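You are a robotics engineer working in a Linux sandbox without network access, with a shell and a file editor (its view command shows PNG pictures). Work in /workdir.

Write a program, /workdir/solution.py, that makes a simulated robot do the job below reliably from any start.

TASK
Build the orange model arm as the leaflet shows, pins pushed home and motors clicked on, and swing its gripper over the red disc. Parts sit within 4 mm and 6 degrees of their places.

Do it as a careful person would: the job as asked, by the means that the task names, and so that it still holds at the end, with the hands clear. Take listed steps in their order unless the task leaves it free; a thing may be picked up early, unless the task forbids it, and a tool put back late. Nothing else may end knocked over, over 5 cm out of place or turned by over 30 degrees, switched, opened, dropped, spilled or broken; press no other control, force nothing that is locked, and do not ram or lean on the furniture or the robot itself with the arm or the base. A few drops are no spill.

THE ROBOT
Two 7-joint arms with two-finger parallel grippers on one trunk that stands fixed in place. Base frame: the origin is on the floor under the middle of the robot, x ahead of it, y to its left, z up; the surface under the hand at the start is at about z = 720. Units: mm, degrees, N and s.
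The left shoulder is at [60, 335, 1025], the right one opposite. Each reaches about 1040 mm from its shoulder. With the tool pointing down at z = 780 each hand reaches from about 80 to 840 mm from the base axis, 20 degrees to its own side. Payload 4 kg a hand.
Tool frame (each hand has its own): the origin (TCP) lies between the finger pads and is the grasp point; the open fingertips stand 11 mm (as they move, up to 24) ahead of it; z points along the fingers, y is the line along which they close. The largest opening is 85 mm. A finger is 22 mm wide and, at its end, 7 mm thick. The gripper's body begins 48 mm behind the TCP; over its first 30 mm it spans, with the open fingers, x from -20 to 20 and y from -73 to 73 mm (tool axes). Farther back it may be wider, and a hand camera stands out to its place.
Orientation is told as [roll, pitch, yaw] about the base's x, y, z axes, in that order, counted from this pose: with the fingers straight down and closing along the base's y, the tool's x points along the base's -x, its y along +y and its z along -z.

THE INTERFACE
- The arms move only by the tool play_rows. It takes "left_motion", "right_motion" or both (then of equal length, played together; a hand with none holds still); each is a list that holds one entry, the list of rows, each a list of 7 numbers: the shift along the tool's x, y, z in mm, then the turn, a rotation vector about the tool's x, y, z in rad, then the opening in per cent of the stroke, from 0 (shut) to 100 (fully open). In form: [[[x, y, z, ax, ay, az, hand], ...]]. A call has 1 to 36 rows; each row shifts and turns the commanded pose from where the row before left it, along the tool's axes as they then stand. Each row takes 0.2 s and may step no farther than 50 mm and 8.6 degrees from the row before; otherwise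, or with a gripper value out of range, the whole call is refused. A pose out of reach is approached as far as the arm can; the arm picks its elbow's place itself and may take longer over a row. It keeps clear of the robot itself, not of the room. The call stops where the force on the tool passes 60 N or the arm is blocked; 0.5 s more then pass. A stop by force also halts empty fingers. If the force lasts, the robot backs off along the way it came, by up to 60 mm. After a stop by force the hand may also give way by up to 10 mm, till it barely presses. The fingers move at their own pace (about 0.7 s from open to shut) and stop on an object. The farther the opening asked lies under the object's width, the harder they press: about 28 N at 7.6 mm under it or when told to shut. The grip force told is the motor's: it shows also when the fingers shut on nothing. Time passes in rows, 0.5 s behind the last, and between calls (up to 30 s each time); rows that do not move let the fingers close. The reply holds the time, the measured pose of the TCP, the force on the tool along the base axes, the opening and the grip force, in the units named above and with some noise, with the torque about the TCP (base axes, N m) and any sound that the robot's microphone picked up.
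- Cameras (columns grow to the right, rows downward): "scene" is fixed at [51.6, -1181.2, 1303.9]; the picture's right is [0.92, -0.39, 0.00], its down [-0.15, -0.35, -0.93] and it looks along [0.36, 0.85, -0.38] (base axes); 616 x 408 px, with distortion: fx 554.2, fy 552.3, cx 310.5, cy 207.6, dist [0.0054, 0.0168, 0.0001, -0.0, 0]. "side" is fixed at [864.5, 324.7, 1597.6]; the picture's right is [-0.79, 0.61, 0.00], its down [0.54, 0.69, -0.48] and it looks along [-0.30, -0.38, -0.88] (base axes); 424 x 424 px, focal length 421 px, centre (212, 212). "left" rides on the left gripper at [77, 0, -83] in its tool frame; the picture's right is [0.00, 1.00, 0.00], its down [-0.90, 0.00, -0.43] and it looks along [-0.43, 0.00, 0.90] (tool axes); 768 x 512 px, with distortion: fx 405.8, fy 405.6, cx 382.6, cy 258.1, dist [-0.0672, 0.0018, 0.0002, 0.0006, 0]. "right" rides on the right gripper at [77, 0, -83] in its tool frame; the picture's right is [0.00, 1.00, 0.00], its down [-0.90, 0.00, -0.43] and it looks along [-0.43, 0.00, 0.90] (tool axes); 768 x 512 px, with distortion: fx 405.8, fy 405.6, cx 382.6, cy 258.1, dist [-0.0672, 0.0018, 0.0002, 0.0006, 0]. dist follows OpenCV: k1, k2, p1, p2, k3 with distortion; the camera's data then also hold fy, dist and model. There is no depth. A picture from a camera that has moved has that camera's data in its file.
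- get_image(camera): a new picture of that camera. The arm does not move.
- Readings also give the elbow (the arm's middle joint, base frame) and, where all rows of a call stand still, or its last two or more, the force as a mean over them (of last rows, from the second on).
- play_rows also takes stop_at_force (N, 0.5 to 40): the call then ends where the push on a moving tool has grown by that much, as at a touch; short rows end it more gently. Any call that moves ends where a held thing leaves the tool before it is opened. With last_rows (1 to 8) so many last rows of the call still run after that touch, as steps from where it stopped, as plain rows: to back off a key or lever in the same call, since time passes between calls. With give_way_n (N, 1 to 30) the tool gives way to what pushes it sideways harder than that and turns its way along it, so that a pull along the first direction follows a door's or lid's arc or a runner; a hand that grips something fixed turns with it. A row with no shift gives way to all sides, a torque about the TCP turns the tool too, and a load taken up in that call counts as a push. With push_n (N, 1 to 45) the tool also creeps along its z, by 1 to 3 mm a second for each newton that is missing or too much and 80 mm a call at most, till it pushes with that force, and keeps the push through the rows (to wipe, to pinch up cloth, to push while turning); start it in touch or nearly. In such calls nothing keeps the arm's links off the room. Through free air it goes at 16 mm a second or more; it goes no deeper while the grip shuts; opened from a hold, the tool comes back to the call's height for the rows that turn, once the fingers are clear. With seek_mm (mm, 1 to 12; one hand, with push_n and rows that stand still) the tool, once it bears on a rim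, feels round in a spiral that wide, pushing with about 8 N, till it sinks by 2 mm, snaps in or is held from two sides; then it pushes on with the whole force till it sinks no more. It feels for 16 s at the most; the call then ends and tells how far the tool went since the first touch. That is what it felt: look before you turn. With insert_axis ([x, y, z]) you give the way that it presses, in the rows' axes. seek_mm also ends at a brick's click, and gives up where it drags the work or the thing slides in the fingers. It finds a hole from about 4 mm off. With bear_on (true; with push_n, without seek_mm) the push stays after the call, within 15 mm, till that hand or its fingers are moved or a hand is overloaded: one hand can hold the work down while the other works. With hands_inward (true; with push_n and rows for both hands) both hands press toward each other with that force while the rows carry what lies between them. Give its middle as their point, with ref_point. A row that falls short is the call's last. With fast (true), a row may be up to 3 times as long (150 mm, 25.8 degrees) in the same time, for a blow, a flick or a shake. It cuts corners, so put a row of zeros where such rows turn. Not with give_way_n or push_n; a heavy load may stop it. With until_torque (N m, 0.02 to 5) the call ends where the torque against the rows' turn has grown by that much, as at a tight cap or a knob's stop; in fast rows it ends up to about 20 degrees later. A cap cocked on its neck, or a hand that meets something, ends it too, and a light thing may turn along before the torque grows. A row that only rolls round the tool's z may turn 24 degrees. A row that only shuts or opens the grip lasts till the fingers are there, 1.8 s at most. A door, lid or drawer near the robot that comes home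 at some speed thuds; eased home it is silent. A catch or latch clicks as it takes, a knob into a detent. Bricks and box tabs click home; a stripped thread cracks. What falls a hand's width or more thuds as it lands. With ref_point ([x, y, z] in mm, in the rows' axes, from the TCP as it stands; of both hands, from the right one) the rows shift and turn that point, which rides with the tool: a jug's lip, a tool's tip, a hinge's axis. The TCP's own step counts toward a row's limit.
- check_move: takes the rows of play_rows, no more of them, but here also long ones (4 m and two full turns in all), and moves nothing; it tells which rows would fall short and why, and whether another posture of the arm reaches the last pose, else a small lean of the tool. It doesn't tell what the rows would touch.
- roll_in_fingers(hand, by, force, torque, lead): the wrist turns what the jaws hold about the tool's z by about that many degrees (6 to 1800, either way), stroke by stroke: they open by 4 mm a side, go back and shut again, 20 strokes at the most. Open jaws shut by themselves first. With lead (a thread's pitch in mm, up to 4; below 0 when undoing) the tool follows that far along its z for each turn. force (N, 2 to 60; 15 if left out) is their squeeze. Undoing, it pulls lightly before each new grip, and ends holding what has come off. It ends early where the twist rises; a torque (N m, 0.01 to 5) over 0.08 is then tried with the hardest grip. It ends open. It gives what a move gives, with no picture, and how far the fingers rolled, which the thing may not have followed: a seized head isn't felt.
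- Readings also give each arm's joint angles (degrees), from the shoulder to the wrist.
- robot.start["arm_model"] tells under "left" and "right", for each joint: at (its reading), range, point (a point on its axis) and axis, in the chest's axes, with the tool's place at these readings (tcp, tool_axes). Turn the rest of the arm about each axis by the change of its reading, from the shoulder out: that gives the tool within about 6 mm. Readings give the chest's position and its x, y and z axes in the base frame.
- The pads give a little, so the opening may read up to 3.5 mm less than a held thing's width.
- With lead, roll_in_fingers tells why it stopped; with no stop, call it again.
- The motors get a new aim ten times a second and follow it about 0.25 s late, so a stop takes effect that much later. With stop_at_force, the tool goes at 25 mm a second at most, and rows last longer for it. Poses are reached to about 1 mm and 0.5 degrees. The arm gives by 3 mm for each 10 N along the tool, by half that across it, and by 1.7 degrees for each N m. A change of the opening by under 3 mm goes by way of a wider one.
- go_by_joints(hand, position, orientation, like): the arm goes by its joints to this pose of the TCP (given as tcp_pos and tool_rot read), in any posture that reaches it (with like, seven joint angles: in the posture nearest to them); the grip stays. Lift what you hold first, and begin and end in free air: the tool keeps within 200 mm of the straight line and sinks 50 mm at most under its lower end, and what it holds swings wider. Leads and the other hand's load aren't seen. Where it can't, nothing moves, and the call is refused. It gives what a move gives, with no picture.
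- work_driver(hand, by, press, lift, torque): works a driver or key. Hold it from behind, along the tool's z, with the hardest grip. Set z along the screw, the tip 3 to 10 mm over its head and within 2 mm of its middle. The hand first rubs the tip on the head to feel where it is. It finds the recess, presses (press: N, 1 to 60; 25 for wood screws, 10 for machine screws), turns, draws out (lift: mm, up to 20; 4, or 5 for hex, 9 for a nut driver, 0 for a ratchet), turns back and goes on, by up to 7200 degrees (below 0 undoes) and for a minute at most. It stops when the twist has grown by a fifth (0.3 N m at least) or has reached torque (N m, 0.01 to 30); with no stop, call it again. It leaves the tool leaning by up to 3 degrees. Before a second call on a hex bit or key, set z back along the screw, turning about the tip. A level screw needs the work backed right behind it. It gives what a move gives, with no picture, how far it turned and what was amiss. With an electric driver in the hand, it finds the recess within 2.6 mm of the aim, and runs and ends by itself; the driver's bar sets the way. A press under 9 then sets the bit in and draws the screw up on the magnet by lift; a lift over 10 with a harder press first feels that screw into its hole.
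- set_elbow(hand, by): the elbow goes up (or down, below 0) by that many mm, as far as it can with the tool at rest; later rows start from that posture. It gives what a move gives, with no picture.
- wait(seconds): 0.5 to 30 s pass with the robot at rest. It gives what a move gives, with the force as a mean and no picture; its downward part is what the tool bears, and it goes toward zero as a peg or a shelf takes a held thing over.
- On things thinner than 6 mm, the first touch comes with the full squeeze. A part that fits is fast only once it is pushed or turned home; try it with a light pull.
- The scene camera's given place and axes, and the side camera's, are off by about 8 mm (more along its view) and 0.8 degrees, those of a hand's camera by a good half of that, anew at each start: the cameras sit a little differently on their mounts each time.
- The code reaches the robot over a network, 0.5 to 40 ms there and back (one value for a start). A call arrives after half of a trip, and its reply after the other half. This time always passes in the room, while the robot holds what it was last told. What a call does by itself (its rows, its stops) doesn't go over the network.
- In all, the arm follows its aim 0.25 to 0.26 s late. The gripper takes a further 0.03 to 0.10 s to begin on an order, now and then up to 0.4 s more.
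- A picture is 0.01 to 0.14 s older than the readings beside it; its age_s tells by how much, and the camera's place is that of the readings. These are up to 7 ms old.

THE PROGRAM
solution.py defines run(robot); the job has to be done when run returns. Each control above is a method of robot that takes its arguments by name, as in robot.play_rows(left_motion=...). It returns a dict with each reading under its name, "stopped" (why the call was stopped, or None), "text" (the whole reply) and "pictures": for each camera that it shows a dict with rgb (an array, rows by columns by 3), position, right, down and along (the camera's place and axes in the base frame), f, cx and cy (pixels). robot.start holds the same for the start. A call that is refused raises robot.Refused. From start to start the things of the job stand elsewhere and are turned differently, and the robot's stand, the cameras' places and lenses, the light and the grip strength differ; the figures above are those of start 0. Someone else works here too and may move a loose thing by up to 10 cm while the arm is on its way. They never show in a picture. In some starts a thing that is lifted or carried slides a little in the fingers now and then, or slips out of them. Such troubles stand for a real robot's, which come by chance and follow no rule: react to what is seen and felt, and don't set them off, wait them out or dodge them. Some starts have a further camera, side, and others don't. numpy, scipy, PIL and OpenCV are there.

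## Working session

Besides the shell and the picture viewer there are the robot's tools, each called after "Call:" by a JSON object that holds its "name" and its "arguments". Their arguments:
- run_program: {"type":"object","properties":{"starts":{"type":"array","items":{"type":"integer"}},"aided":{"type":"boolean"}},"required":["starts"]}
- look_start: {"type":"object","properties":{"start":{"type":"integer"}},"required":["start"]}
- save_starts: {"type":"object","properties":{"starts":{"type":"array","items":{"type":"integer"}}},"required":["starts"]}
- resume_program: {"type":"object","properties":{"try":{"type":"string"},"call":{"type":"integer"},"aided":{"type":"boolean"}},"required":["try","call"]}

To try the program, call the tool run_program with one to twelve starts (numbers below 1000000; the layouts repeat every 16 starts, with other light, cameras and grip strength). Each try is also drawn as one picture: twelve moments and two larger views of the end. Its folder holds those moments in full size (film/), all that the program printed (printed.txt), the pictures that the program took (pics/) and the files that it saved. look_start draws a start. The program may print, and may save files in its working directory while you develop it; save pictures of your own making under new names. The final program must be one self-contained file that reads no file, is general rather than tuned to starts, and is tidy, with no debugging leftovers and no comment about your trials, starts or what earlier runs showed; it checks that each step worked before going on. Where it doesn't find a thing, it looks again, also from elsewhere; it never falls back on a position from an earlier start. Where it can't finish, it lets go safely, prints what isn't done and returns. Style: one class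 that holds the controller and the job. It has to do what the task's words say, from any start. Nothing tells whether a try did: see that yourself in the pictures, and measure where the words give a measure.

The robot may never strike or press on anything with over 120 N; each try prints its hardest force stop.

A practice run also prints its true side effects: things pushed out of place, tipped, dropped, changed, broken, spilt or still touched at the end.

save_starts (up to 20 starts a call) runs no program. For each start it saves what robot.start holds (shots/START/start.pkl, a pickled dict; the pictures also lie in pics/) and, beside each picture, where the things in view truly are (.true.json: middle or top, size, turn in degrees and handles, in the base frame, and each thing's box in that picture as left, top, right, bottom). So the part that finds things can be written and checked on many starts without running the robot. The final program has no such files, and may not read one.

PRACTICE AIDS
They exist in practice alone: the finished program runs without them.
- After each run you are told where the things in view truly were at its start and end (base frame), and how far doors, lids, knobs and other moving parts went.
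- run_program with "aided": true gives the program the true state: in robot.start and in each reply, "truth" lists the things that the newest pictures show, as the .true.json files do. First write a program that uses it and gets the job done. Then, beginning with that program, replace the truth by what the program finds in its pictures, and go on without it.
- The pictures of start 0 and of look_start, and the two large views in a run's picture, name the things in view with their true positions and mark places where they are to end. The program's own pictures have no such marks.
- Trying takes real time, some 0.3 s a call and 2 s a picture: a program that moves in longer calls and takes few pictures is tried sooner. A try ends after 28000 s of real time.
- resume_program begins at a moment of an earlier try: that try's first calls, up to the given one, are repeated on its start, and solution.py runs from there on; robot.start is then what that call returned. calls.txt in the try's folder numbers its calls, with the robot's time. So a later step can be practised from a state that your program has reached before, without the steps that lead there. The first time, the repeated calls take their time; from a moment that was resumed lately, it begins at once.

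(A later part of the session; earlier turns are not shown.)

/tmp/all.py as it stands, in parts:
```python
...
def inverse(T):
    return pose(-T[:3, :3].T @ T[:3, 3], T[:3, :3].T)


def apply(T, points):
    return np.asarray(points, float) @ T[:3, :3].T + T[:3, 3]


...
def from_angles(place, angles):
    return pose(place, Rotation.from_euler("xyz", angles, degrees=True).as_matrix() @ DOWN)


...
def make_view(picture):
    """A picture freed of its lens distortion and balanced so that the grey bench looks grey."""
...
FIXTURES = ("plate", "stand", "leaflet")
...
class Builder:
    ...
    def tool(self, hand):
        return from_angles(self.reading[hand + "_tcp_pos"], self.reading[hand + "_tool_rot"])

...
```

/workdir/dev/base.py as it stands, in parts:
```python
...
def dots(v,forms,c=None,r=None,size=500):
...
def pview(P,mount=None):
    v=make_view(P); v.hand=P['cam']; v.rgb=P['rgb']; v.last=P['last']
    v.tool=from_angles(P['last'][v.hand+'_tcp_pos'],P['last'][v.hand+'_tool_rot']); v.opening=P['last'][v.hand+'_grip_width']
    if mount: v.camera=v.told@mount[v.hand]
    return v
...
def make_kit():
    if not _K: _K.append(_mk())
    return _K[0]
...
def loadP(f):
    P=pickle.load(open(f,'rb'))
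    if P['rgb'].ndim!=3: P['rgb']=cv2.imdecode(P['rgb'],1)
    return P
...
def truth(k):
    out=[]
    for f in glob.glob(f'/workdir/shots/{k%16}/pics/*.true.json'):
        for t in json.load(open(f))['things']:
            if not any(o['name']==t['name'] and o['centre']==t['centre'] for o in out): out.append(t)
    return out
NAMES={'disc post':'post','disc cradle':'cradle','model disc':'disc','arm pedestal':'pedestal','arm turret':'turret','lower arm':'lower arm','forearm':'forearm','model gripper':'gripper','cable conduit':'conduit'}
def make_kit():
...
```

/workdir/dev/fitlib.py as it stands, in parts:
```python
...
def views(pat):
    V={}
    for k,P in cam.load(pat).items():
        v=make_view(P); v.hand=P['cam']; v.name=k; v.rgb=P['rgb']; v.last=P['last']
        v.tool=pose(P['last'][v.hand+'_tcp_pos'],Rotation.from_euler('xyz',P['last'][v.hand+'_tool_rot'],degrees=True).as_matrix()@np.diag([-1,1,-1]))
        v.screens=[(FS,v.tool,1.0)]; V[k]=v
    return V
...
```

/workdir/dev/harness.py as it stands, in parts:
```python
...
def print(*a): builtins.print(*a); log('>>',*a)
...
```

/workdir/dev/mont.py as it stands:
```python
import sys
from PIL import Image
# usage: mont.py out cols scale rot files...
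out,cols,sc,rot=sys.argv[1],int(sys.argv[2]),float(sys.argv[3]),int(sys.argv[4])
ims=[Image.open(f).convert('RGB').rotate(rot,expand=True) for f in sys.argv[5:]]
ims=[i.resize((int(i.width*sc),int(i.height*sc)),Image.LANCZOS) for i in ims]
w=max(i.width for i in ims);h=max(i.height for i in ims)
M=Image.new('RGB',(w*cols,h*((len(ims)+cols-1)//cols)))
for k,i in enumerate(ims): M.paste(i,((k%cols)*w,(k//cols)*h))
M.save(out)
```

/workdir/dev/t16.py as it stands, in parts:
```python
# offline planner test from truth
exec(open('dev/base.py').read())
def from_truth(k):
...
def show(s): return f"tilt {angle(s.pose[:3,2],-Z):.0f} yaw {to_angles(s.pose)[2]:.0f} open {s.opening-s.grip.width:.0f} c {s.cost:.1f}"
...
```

Call:
{"name": "resume_program", "arguments": {"try": "011_start0", "call": 223}}

```text
start 0: the program ran to its end; ended at 460 s after 46 calls; force stops 0; side effects: none; picture: runs/012_start0/film.png
truly, at the start (base frame, mm): disc post middle [402.0, -77.0, 754.0], turned -27.0 degrees; disc cradle middle [429.0, -250.0, 730.0], turned 20.0 degrees; model disc middle [586.0, -274.0, 729.0], turned -32.0 degrees; arm pedestal middle [382.0, 0.0, 743.0], turned -17.0 degrees; arm turret middle [437.0, 197.0, 748.0], turned -50.0 degrees; lower arm middle [829.0, 142.0, 734.0], turned 159.0 degrees; joint pin middle [666.0, 215.0, 740.0], turned -90.0 degrees; forearm middle [690.0, -289.0, 742.0], turned -104.0 degrees; joint pin middle [665.0, 145.0, 739.0], turned -90.0 degrees; model gripper middle [711.0, -93.0, 760.0], turned 111.0 degrees; cable conduit middle [476.0, -407.0, 743.0], turned -37.0 degrees; model motor middle [451.0, 17.0, 735.0], turned 142.0 degrees; model motor middle [507.0, -258.0, 735.0], turned -147.0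 degrees; green plug middle [550.0, -518.0, 728.0], turned -90.0 degrees; green lead middle [443.0, -555.0, 723.0]; model arm leaflet middle [898.0, -174.0, 853.0], turned -90.0 degrees
truly, at the end (base frame, mm): disc post middle [576.0, -135.0, 764.0], turned 30.0 degrees; disc cradle middle [577.0, -135.0, 800.0], turned 114.0 degrees; model disc middle [577.0, -135.0, 813.0], turned 13.0 degrees; arm pedestal middle [576.0, 10.0, 753.0], turned 31.0 degrees; arm turret middle [580.0, 18.0, 782.0], turned -114.0 degrees; lower arm middle [580.0, 18.0, 864.0], turned -114.0 degrees; joint pin middle [566.0, 10.0, 797.0], turned -115.0 degrees; forearm middle [690.0, -289.0, 742.0], turned -104.0 degrees; joint pin middle [665.0, 145.0, 739.0], turned -90.0 degrees; model gripper middle [711.0, -93.0, 760.0], turned 111.0 degrees; cable conduit middle [476.0, -407.0, 743.0], turned -37.0 degrees; model motor middle [589.0, 39.0, 793.0], turned 160.0 degrees; model motor middle [507.0, -258.0, 735.0], turned -147.0 degrees; model arm leaflet middle [898.0, -174.0, 853.0], turned -90.0 degrees; planet gear middle [556.0, 660.0, 736.0], turned -90.0 degrees; planet gear middle [646.0, 660.0, 736.0], turned -68.0 degrees
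shoulder pin (np.float64(7.06897531834862), np.float64(1.4684607482350573)) 0
built 8 real 126 robot 97
```

```bash
cd /workdir; cut -c1-230 runs/012_start0/log.txt; cat > dev/show.py <<'E'
# usage: show.py run target radius views...   (target: thing name or x,y,z or 'full')
exec(open('dev/base.py').read())
run,target,r=sys.argv[1],sys.argv[2],float(sys.argv[3]); ims=[]
K=make_kit()
for n in sys.argv[4:]:
    over=n.endswith('+'); n=n.rstrip('+')
    P=loadP(glob.glob(f'runs/{run}*/v{n}*.pkl')[0]); st=P['state']; h=P['cam']
    v=make_view(P); v.rgb=v.image.clip(0,255).astype(np.uint8); tool=from_angles(P['last'][h+'_tcp_pos'],P['last'][h+'_tool_rot']); v.camera=tool@st['mounts'][h]
    poses={**st['places'],**{l.name:from_angles(P['last'][g+'_tcp_pos'],P['last'][g+'_tool_rot'])@inverse(l.pose) for g,l in st['held'].items()}}
    c=None if target=='full' else apply(tool,(0,0,20)) if target=='tool' else apply(poses[target],K[target].form.middle) if target in poses else np.array(eval(target),float)
    im=dots(v,[(K[m].form,T) for m,T in poses.items() if m not in FIXTURES] if over else [],c,r,500)
    cv2.putText(im,n,(4,16),0,0.55,(255,255,0),1); ims.append(im)
cols=min(len(ims),2 if target=='full' else 3)
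while len(ims)%cols: ims.append(0*ims[0])
cv2.imwrite('v/a.png',np.vstack([np.hstack(ims[i:i+cols]) for i in range(0,len(ims),cols)])[...,::-1])
E
python3 dev/show.py 012 572,8,810 60 $(ls runs/012_start0 | grep '^v' | cut -c2-4 | tail -5)
```

```text
 #224 380s/12.9 l 2  [582.4, 20.4, 986.0] [-0.3, 0.0, 65.3] F [0.1, 0.11, -0.04] w 35.2 0.1
 #226 387s/3.9 l 22  [595.3, 215.4, 802.5] [1.6, -38.6, -3.8] F [0.6, 0.3, -0.7] w 35.2 0.0
 pic v227l
 #228 389s/1.7 l 5 {'stop_at_force': 6} [627.0, 215.0, 766.6] [1.8, -38.8, -0.2] F [-1.0, -0.1, 0.2] w 35.2 0.0
 #229 390s/0.9 l 2 {'stop_at_force': 6} [637.0, 214.0, 753.6] [1.8, -38.8, -0.2] F [-0.2, 0.5, -0.3] w 35.2 0.0
 #230 391s/0.6 l 1 {'stop_at_force': 6} [640.7, 214.2, 748.3] [1.8, -38.8, 0.3] F [0.1, -0.5, 0.1] w 35.2 0.0
 #231 393s/1.2 l 2  [640.6, 214.2, 748.2] [1.8, -38.8, 0.3] F [0.09, -0.16, -0.07] w 21.9 27.4
 #232 394s/1.2 l 3  [638.6, 214.1, 773.9] [1.8, -38.8, 0.3] F [0.0, -0.3, -0.6] w 21.9 27.6
 #234 402s/7.1 l 36  [543.3, 102.2, 872.1] [25.8, -10.2, -128.1] F [0.1, -0.3, -0.5] w 21.9 27.8
 #235 407s/5.6 l 19  [498.9, 53.9, 812.4] [-31.3, -13.2, -16.8] F [0.2, -0.1, 0.0] w 21.9 28.0
 pic v236l
 #237 408s/1.4 l 2 {'stop_at_force': 6} [514.8, 43.4, 812.4] [-30.7, -12.7, -17.9] F [0.1, 0.2, -0.1] w 21.9 27.2
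 #238 409s/1.0 l 1 {'stop_at_force': 6} [522.1, 43.1, 812.5] [-31.1, -12.2, -17.5] F [0.0, -0.6, -0.1] w 21.9 28.1
 #239 410s/0.8 l 1 {'stop_at_force': 6} [522.1, 40.4, 810.3] [-31.1, -12.6, -17.5] F [1.2, -0.1, 0.1] w 21.9 27.8
 #240 411s/0.8 l 1 {'stop_at_force': 6} [524.4, 41.3, 812.3] [-31.0, -12.7, -17.5] F [-0.2, -0.3, 0.1] w 21.9 28.1
 #241 412s/0.8 l 1 {'stop_at_force': 6} [523.4, 40.6, 812.0] [-30.5, -12.2, -18.1] F [-0.7, 0.7, -0.3] w 21.9 27.7
 #242 414s/3.2 l 7 {'stop_at_force': 6} [548.2, 29.3, 812.7] [-30.5, -12.3, -18.1] F [0.4, 0.9, 1.5] w 21.9 27.7
 #243 415s/1.7 l 2  [547.9, 28.8, 812.4] [-30.5, -12.5, -18.0] F [-0.03, 0.81, 2.23] w 42.3 0.0
 #244 416s/1.5 l 3  [547.4, 42.2, 832.7] [-30.5, -12.4, -18.0] F [0.0, 0.2, -0.5] w 42.3 0.0
 #245 417s/1.5 l 3  [547.7, 67.5, 870.4] [-30.5, -12.4, -18.0] F [-0.9, -0.1, 0.2] w 42.3 0.0
 pic v246l
>> shoulder pin (np.float64(7.06897531834862), np.float64(1.4684607482350573)) 0
 #248 426s/4.8 l 36  [489.8, 165.9, 1050.4] [6.9, 3.8, 152.2] F [0.7, 0.3, -0.4] w 42.3 0.1
 #249 429s/2.7 l 10  [472.1, 198.1, 1050.9] [0.1, -0.4, 90.0] F [-0.1, 0.1, -0.2] w 42.3 0.1
 #251 433s/2.8 l 19  [517.4, 35.8, 882.3] [0.1, -24.2, -30.3] F [0.2, 0.5, -0.4] w 42.3 0.2
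 #252 434s/0.9 l 2  [517.2, 35.6, 882.2] [0.1, -24.2, -30.3] F [0.14, 0.01, 0.05] w 85.2 0.0
 pic v253l
squeeze( shoulder pin ) @253
   #255 440s/2.4 l 16  [371.2, 449.7, 1015.1] [0.1, -0.2, 69.9] F [0.4, -0.2, -0.7] w 85.2 0.1
   #256 441s/1.0 r 2  [372.8, -452.2, 1012.9] [0.3, -0.2, -69.8] F [-0.01, -0.05, 0.06] w 85.3 0.1
   #258 448s/4.3 r 33  [539.3, -45.1, 858.7] [-0.3, -44.8, 65.2] F [-0.4, -0.3, -0.7] w 85.3 0.0
   pic v259r
   #260 451s/2.2 r 5 {'stop_at_force': 6} [557.9, -15.9, 824.6] [0.0, -44.8, 65.4] F [-0.2, 0.1, -0.4] w 85.3 0.0
   #261 452s/1.9 r 2 {'stop_at_force': 6} [560.7, -3.2, 813.1] [0.1, -44.8, 65.8] F [-1.0, 0.3, 0.6] w 85.3 0.1
   #262 453s/0.6 r 1 {'stop_at_force': 6} [561.9, -1.3, 809.7] [0.1, -44.8, 65.9] F [-0.6, -0.2, -0.7] w 85.3 0.1
   #263 454s/0.6 r 1 {'stop_at_force': 6} [562.6, 0.8, 808.7] [0.1, -44.8, 65.4] F [-0.5, 0.5, 0.0] w 85.3 0.1
   #264 454s/0.7 r 1 {'stop_at_force': 6} [562.7, -0.7, 810.0] [0.0, -44.8, 65.4] F [0.2, -0.6, 0.0] w 85.3 0.1
   #265 456s/2.9 r 2  [562.8, -0.3, 810.1] [0.6, -44.7, 65.4] F [-0.03, 0.29, 1.66] w 47.6 28.0
   #266 458s/1.3 r 2  [562.6, -0.6, 809.6] [0.6, -44.7, 65.4] F [0.0, -0.12, 0.4] w 85.0 0.1
   #267 459s/0.8 r 3  [554.9, -16.9, 827.5] [0.6, -44.7, 65.4] F [1.1, 0.0, -0.4] w 85.0 0.1
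   #268 460s/0.8 r 3  [543.8, -46.7, 859.4] [0.4, -44.7, 65.4] F [0.3, -1.1, 0.4] w 85.0 0.0
=squeeze 47.60 cpu 1.5
 pic v269r
>> built 8 real 126 robot 97
```

View /workdir/v/a.png

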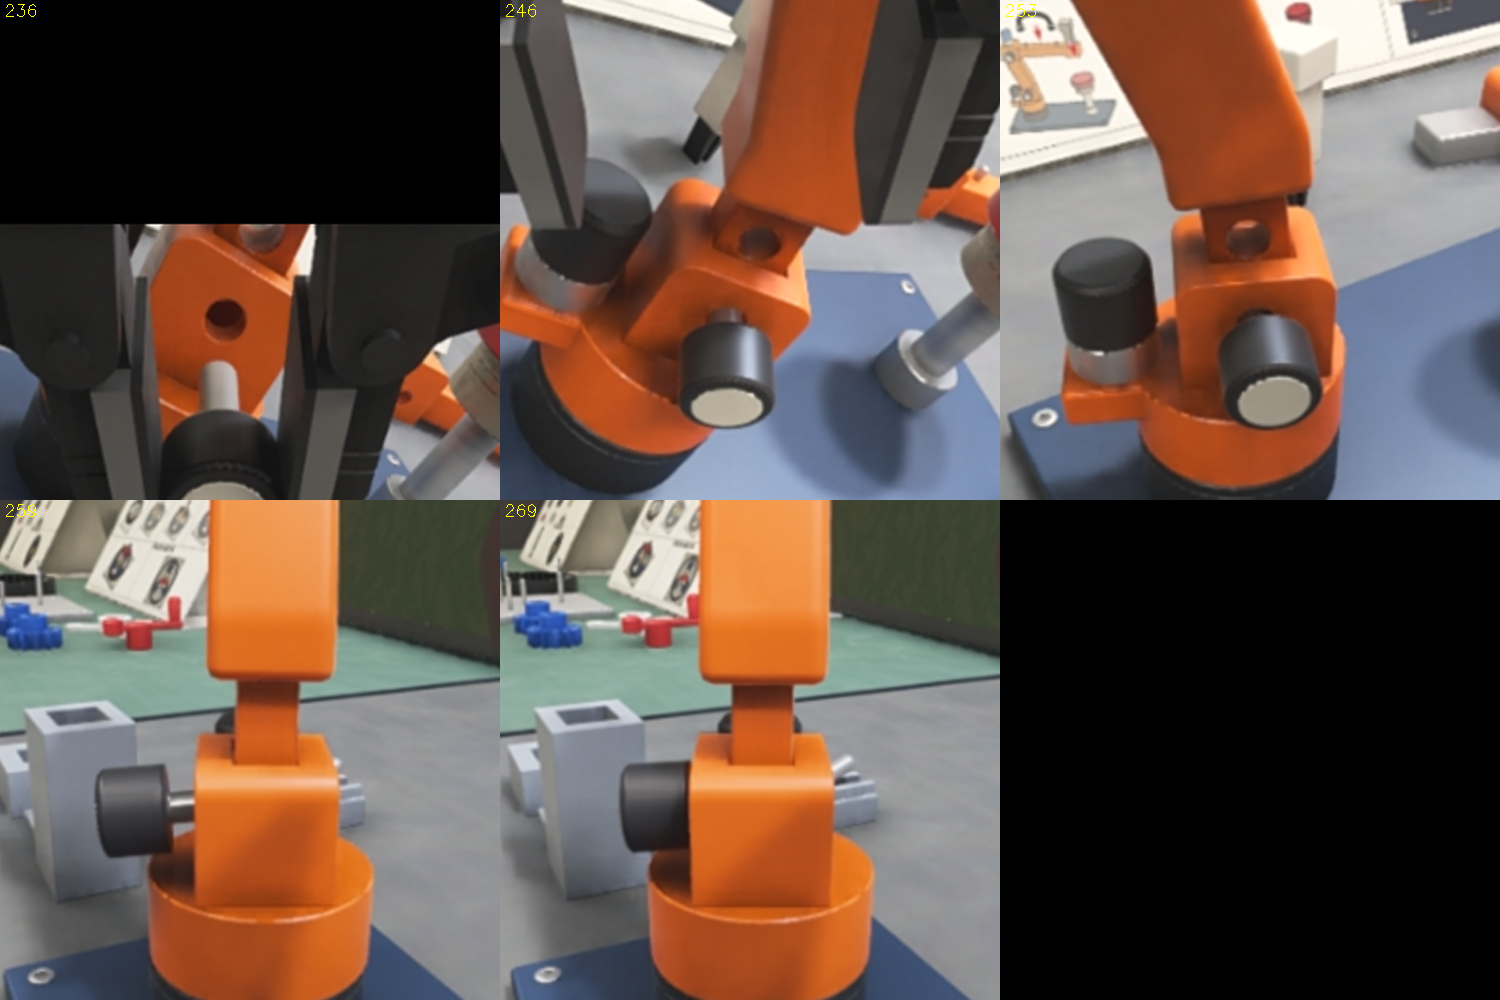

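```bash
cd /workdir && sed -n '/assemble( black motor/,/=assemble/p' runs/011_start0/log.txt | cut -c1-250 | tail -22; timeout 560 python3 -u dev/t16.py 1 2 3 4 5 6 7 2>&1 | cut -c1-170
```

```text
  =take True cpu 0.5
  insert( black motor left {grip={name=black motor pose=<[-0.  0. 33.] [180.   0. 180.]> width=24} pose=<[589.8  40.3 810. ] [180.    0.1  64.5]> opening=44 cost=0.86 twin=<[0. 0. 0.] [0. 0. 0.]>} ) @147
     #149 241s l 13  [589.4, 39.3, 845.5] [0.2, -0.1, -115.5] F [-0.4, 0.3, -1.0] w 24.0 27.7
     pic v150l
    follow_load( left v150l ) @150
       refine black motor 0.80 0.93 <[589.5  39.1 812.5] [   0.2   -0.5 -115.5]> d [ 0.  0. -0.] [ 0.  -0.4  0. ]
    =follow_load True cpu 0.1
    follow( turret [v150l] ) @150
       refine turret 0.78 0.62 <[575.3   9.7 753.4] [  -0.     0.  -115.5]> d [0.7 0.1 0.3] [-0.1  0.1 -0. ]
    =follow True cpu 0.1
     #151 243s l 2 {'stop_at_force': 6} [589.2, 40.9, 826.8] [-0.3, 0.4, -115.5] F [-0.1, 0.4, -0.3] w 24.0 28.0
     #152 243s l 1 {'stop_at_force': 6} [590.1, 38.7, 822.3] [0.2, 0.4, -115.5] F [0.2, 0.8, 0.0] w 24.0 28.2
     #153 244s l 1 {'stop_at_force': 6} [589.3, 39.4, 818.5] [-0.2, 0.4, -115.5] F [-0.6, 0.2, 0.4] w 24.0 28.2
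     #154 245s l 3 {'stop_at_force': 6} [590.3, 38.7, 810.7] [-0.2, 0.4, -115.5] F [-1.0, 0.3, 3.3] w 24.0 27.4 heard: snap
     #155 247s l 2  [590.2, 39.1, 809.0] [-0.2, 0.4, -115.5] F [-0.36, 0.01, 0.76] w 43.7 0.1
     #156 248s l 3  [589.9, 38.8, 833.4] [-0.1, 0.4, -115.5] F [-0.5, -0.2, 0.4] w 43.7 0.2
     #157 249s l 3  [588.9, 39.4, 877.8] [-0.1, 0.4, -115.5] F [-0.1, 0.8, -0.9] w 43.7 0.1
     pic v158l
     refine black motor 0.67 0.98 <[589.8  38.8 776.8] [  -0.1   -1.2 -115.6]> d [ 0.5  0.5 -0.6] [-0.  -1.2 -0.1]
>> black motor (np.float64(-0.5780678776404592), np.float64(0.7124690770948452)) 1
  =insert True cpu 0.8
=assemble None cpu 3.3
layout 1 [675. -40.]
    turret PASS left 13.6 [-10.   0.  24.] tilt 45 yaw -164 open 20 c 5.7 | [13.  0. 57.] tilt 30 yaw 65 open 20 c 1.4 meet [485. -74. 830.] [38, 38] 2.9s 
    black motor right 3.7 [ 4.  0. 33.] tilt 15 yaw -93 open 20 c 0.9 | tilt 15 yaw -115 open 20 c 2.2 2.6s 
    lower arm PASS left 13.5 [-7. 14. 66.] tilt 45 yaw 111 open 20 c 7.5 | [  3.   0. -36.] tilt 15 yaw 65 open 20 c 0.3 meet [590. -93. 868.] [67, 67] 3.0s 
    shoulder pin PASS left 11.6 [-20.   0.  28.] tilt 10 yaw 0 open 7 c 5.6 | [ -8.  14. -15.] tilt 21 yaw 151 open 20 c 2.5 meet [487.  76. 855.] [33, 33] 12.4s 
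    forearm NONE
    elbow pin right 8.2 [ 20.   0. -10.] tilt 25 yaw 180 open 13 c 4.5 | tilt 15 yaw 155 open 20 c 3.2 10.5s 
    gripper right 8.3 [14.  0. 90.] tilt 45 yaw -154 open 20 c 2.6 | tilt 45 yaw -115 open 20 c 4.5 3.1s 
layout 2 [575. -90.]
    pedestal right 1.5 [-0.  0. 28.] tilt 0 yaw 124 open 20 c 0.7 | tilt 0 yaw 90 open 20 c 0.2 3.1s 
    lower arm PASS left 4.5 [-3. 15. 10.] tilt 1 yaw 144 open 20 c 0.3 | [  3.   0. -36.] tilt 15 yaw 65 open 20 c 0.2 meet [483. -77. 856.] [46, 46] 4.8s 
    shoulder pin PASS left 10.7 [-18.   0.  33.] tilt 5 yaw 0 open 20 c 4.7 | [ -8.  14. -15.] tilt 21 yaw 151 open 20 c 2.3 meet [484.  75. 854.] [37, 37] 14.1s 
    blue motor left 2.7 [ 5.  0. 36.] tilt 15 yaw 180 open 20 c 0.3 | tilt 15 yaw 95 open 20 c 1.1 6.0s 
    elbow pin right 6.9 [-20.   0. -11.] tilt 25 yaw 0 open 13 c 4.4 | tilt 0 yaw -25 open 20 c 2.1 2.3s 
layout 3 [575. 110.]
    lower arm PASS left 5.5 [-3. 15. 10.] tilt 1 yaw 77 open 20 c 0.6 | [  3.   0. -36.] tilt 15 yaw -115 open 20 c 0.9 meet [482. -75. 856.] [46, 46] 4.4s 
    shoulder pin left 8.3 [-19.   0. -12.] tilt 40 yaw 0 open 13 c 4.4 | tilt 21 yaw -29 open 20 c 3.4 14.9s ['gripper']
    elbow pin left 6.0 [ 20.   0. -10.] tilt 25 yaw 180 open 13 c 3.6 | tilt 0 yaw 155 open 20 c 1.8 1.5s 
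    gripper right 1.6 [-0.  0. 96.] tilt 0 yaw -180 open 20 c 0.0 | tilt 0 yaw -115 open 20 c 0.5 3.1s 
layout 4 [575.  10.]
    lower arm PASS left 8.8 [-3. 20. 10.] tilt 1 yaw -103 open 20 c 4.2 | [  3.   0. -36.] tilt 15 yaw 65 open 20 c 0.5 meet [483. -78. 854.] [46, 46] 3.8s 
    shoulder pin left 8.6 [-19.   0. -12.] tilt 40 yaw 0 open 13 c 4.4 | tilt 33 yaw -17 open 20 c 3.7 15.1s 
    blue motor right 1.6 [-0.  0. 33.] tilt 0 yaw 75 open 20 c 0.0 | tilt 0 yaw -160 open 20 c 1.0 4.7s 
    elbow pin left 6.3 [-20.   0. -11.] tilt 25 yaw 0 open 13 c 3.7 | tilt 0 yaw -25 open 20 c 2.2 2.0s 
    gripper left 3.7 [ 5.  0. 95.] tilt 15 yaw 169 open 20 c 0.5 | tilt 15 yaw 65 open 20 c 2.1 2.0s 
layout 5 [625.  10.]
    lower arm PASS left 6.7 [ 3. 18. -9.] tilt 29 yaw 112 open 20 c 1.6 | [-3.  0. 36.] tilt 15 yaw 65 open 20 c 0.5 meet [484. -71. 858.] [57, 57] 1.8s 
    shoulder pin left 8.6 [-19.   0. -12.] tilt 40 yaw 0 open 13 c 4.4 | tilt 33 yaw -17 open 20 c 3.7 11.7s 
    elbow pin left 6.3 [ 20.   0. -10.] tilt 25 yaw 180 open 13 c 3.7 | tilt 0 yaw 155 open 20 c 2.2 1.5s 
layout 6 [625.  60.]
    lower arm PASS left 5.3 [-3. 15. 10.] tilt 1 yaw 145 open 20 c 0.6 | [  3.   0. -36.] tilt 15 yaw 65 open 20 c 0.7 meet [483. -77. 856.] [46, 46] 4.3s 
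    shoulder pin left 8.5 [-19.   0. -12.] tilt 40 yaw 0 open 13 c 4.4 | tilt 21 yaw -29 open 20 c 3.6 11.6s 
    elbow pin left 6.1 [ 20.   0. -10.] tilt 25 yaw 180 open 13 c 3.6 | tilt 0 yaw 155 open 20 c 2.0 1.2s 
    gripper left 3.2 [ 5.  0. 95.] tilt 15 yaw -147 open 20 c 0.2 | tilt 15 yaw -115 open 20 c 1.9 1.5s 
layout 7 [575.  10.]
    black motor left 3.2 [ 4.  0. 33.] tilt 15 yaw 133 open 20 c 0.4 | tilt 15 yaw 65 open 20 c 2.2 4.1s 
    lower arm PASS left 5.0 [ 1. 15. -3.] tilt 14 yaw 118 open 20 c 0.2 | [-3.  0. 36.] tilt 15 yaw -115 open 20 c 0.5 meet [485. -72. 855.] [51, 51] 2.7s 
    shoulder pin left 8.6 [-19.   0. -12.] tilt 40 yaw 0 open 13 c 4.4 | tilt 33 yaw -17 open 20 c 3.7 12.5s 
    elbow pin left 6.3 [ 20.   0. -10.] tilt 25 yaw 180 open 13 c 3.7 | tilt 0 yaw 155 open 20 c 2.2 2.0s 
```

```bash
cd /workdir && cat > dev/t21.py <<'E'
exec(open('dev/base.py').read())
for k in range(16):
    tr=truth(k)
    print(k,[(t['name'][-7:],t['centre'][:2],t['yaw'],int(np.hypot(*t['centre'][:2]))) for t in tr if np.hypot(*t['centre'][:2])>760 and t['name'] in NAMES or t['name']=='forearm'])
E
python3 dev/t21.py; ls shots/1/pics; python3 dev/mont.py v/a.png 2 1.2 0 shots/1/pics/*scene.png shots/1/pics/*right.png
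```

```text
0 [('wer arm', [829.0, 142.0], 159.0, 841), ('forearm', [690.0, -289.0], -104.0, 748)]
1 [('sc post', [700.0, -406.0], 8.0, 809), (' cradle', [620.0, -450.0], 62.0, 766), ('el disc', [740.0, -310.0], -52.0, 802), (' turret', [799.0, -30.0], 16.0, 799), ('wer arm', [862.0, 136.0], 21.0, 872), ('forearm', [828.0, -333.0], -93.0, 892), ('gripper', [742.0, 221.0], -154.0, 774)]
2 [('forearm', [692.0, -451.0], 6.0, 825)]
3 [('forearm', [683.0, 60.0], 98.0, 685)]
4 [('forearm', [692.0, -195.0], -117.0, 718)]
5 [(' cradle', [756.0, -154.0], 8.0, 771), ('wer arm', [774.0, -9.0], -142.0, 774), ('forearm', [679.0, -335.0], 76.0, 757)]
6 [('forearm', [749.0, -187.0], -79.0, 771)]
7 [('wer arm', [765.0, 213.0], 44.0, 794), ('forearm', [724.0, -230.0], -104.0, 759)]
8 [('forearm', [671.0, -302.0], -90.0, 735), ('conduit', [737.0, -257.0], 124.0, 780)]
9 [(' cradle', [766.0, -380.0], 58.0, 855), ('forearm', [683.0, -132.0], -109.0, 695)]
10 [('forearm', [681.0, -325.0], 70.0, 754)]
11 [('edestal', [726.0, 282.0], 9.0, 778), ('forearm', [785.0, -273.0], -79.0, 831)]
12 [('sc post', [761.0, -360.0], 30.0, 841), ('el disc', [674.0, -424.0], -32.0, 796), ('wer arm', [800.0, 34.0], -11.0, 800), ('forearm', [750.0, -158.0], -125.0, 766)]
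13 [(' turret', [848.0, 237.0], 139.0, 880), ('forearm', [721.0, -257.0], -92.0, 765)]
14 [('wer arm', [838.0, 311.0], -98.0, 893), ('forearm', [777.0, -249.0], 63.0, 815)]
15 [(' cradle', [633.0, -427.0], 105.0, 763), ('edestal', [811.0, 191.0], -167.0, 833), ('forearm', [705.0, -263.0], -74.0, 752)]
000_left.json
000_left.png
000_left.true.json
000_right.json
000_right.png
000_right.true.json
000_scene.json
000_scene.png
000_scene.true.json
000_side.json
000_side.png
000_side.true.json
```

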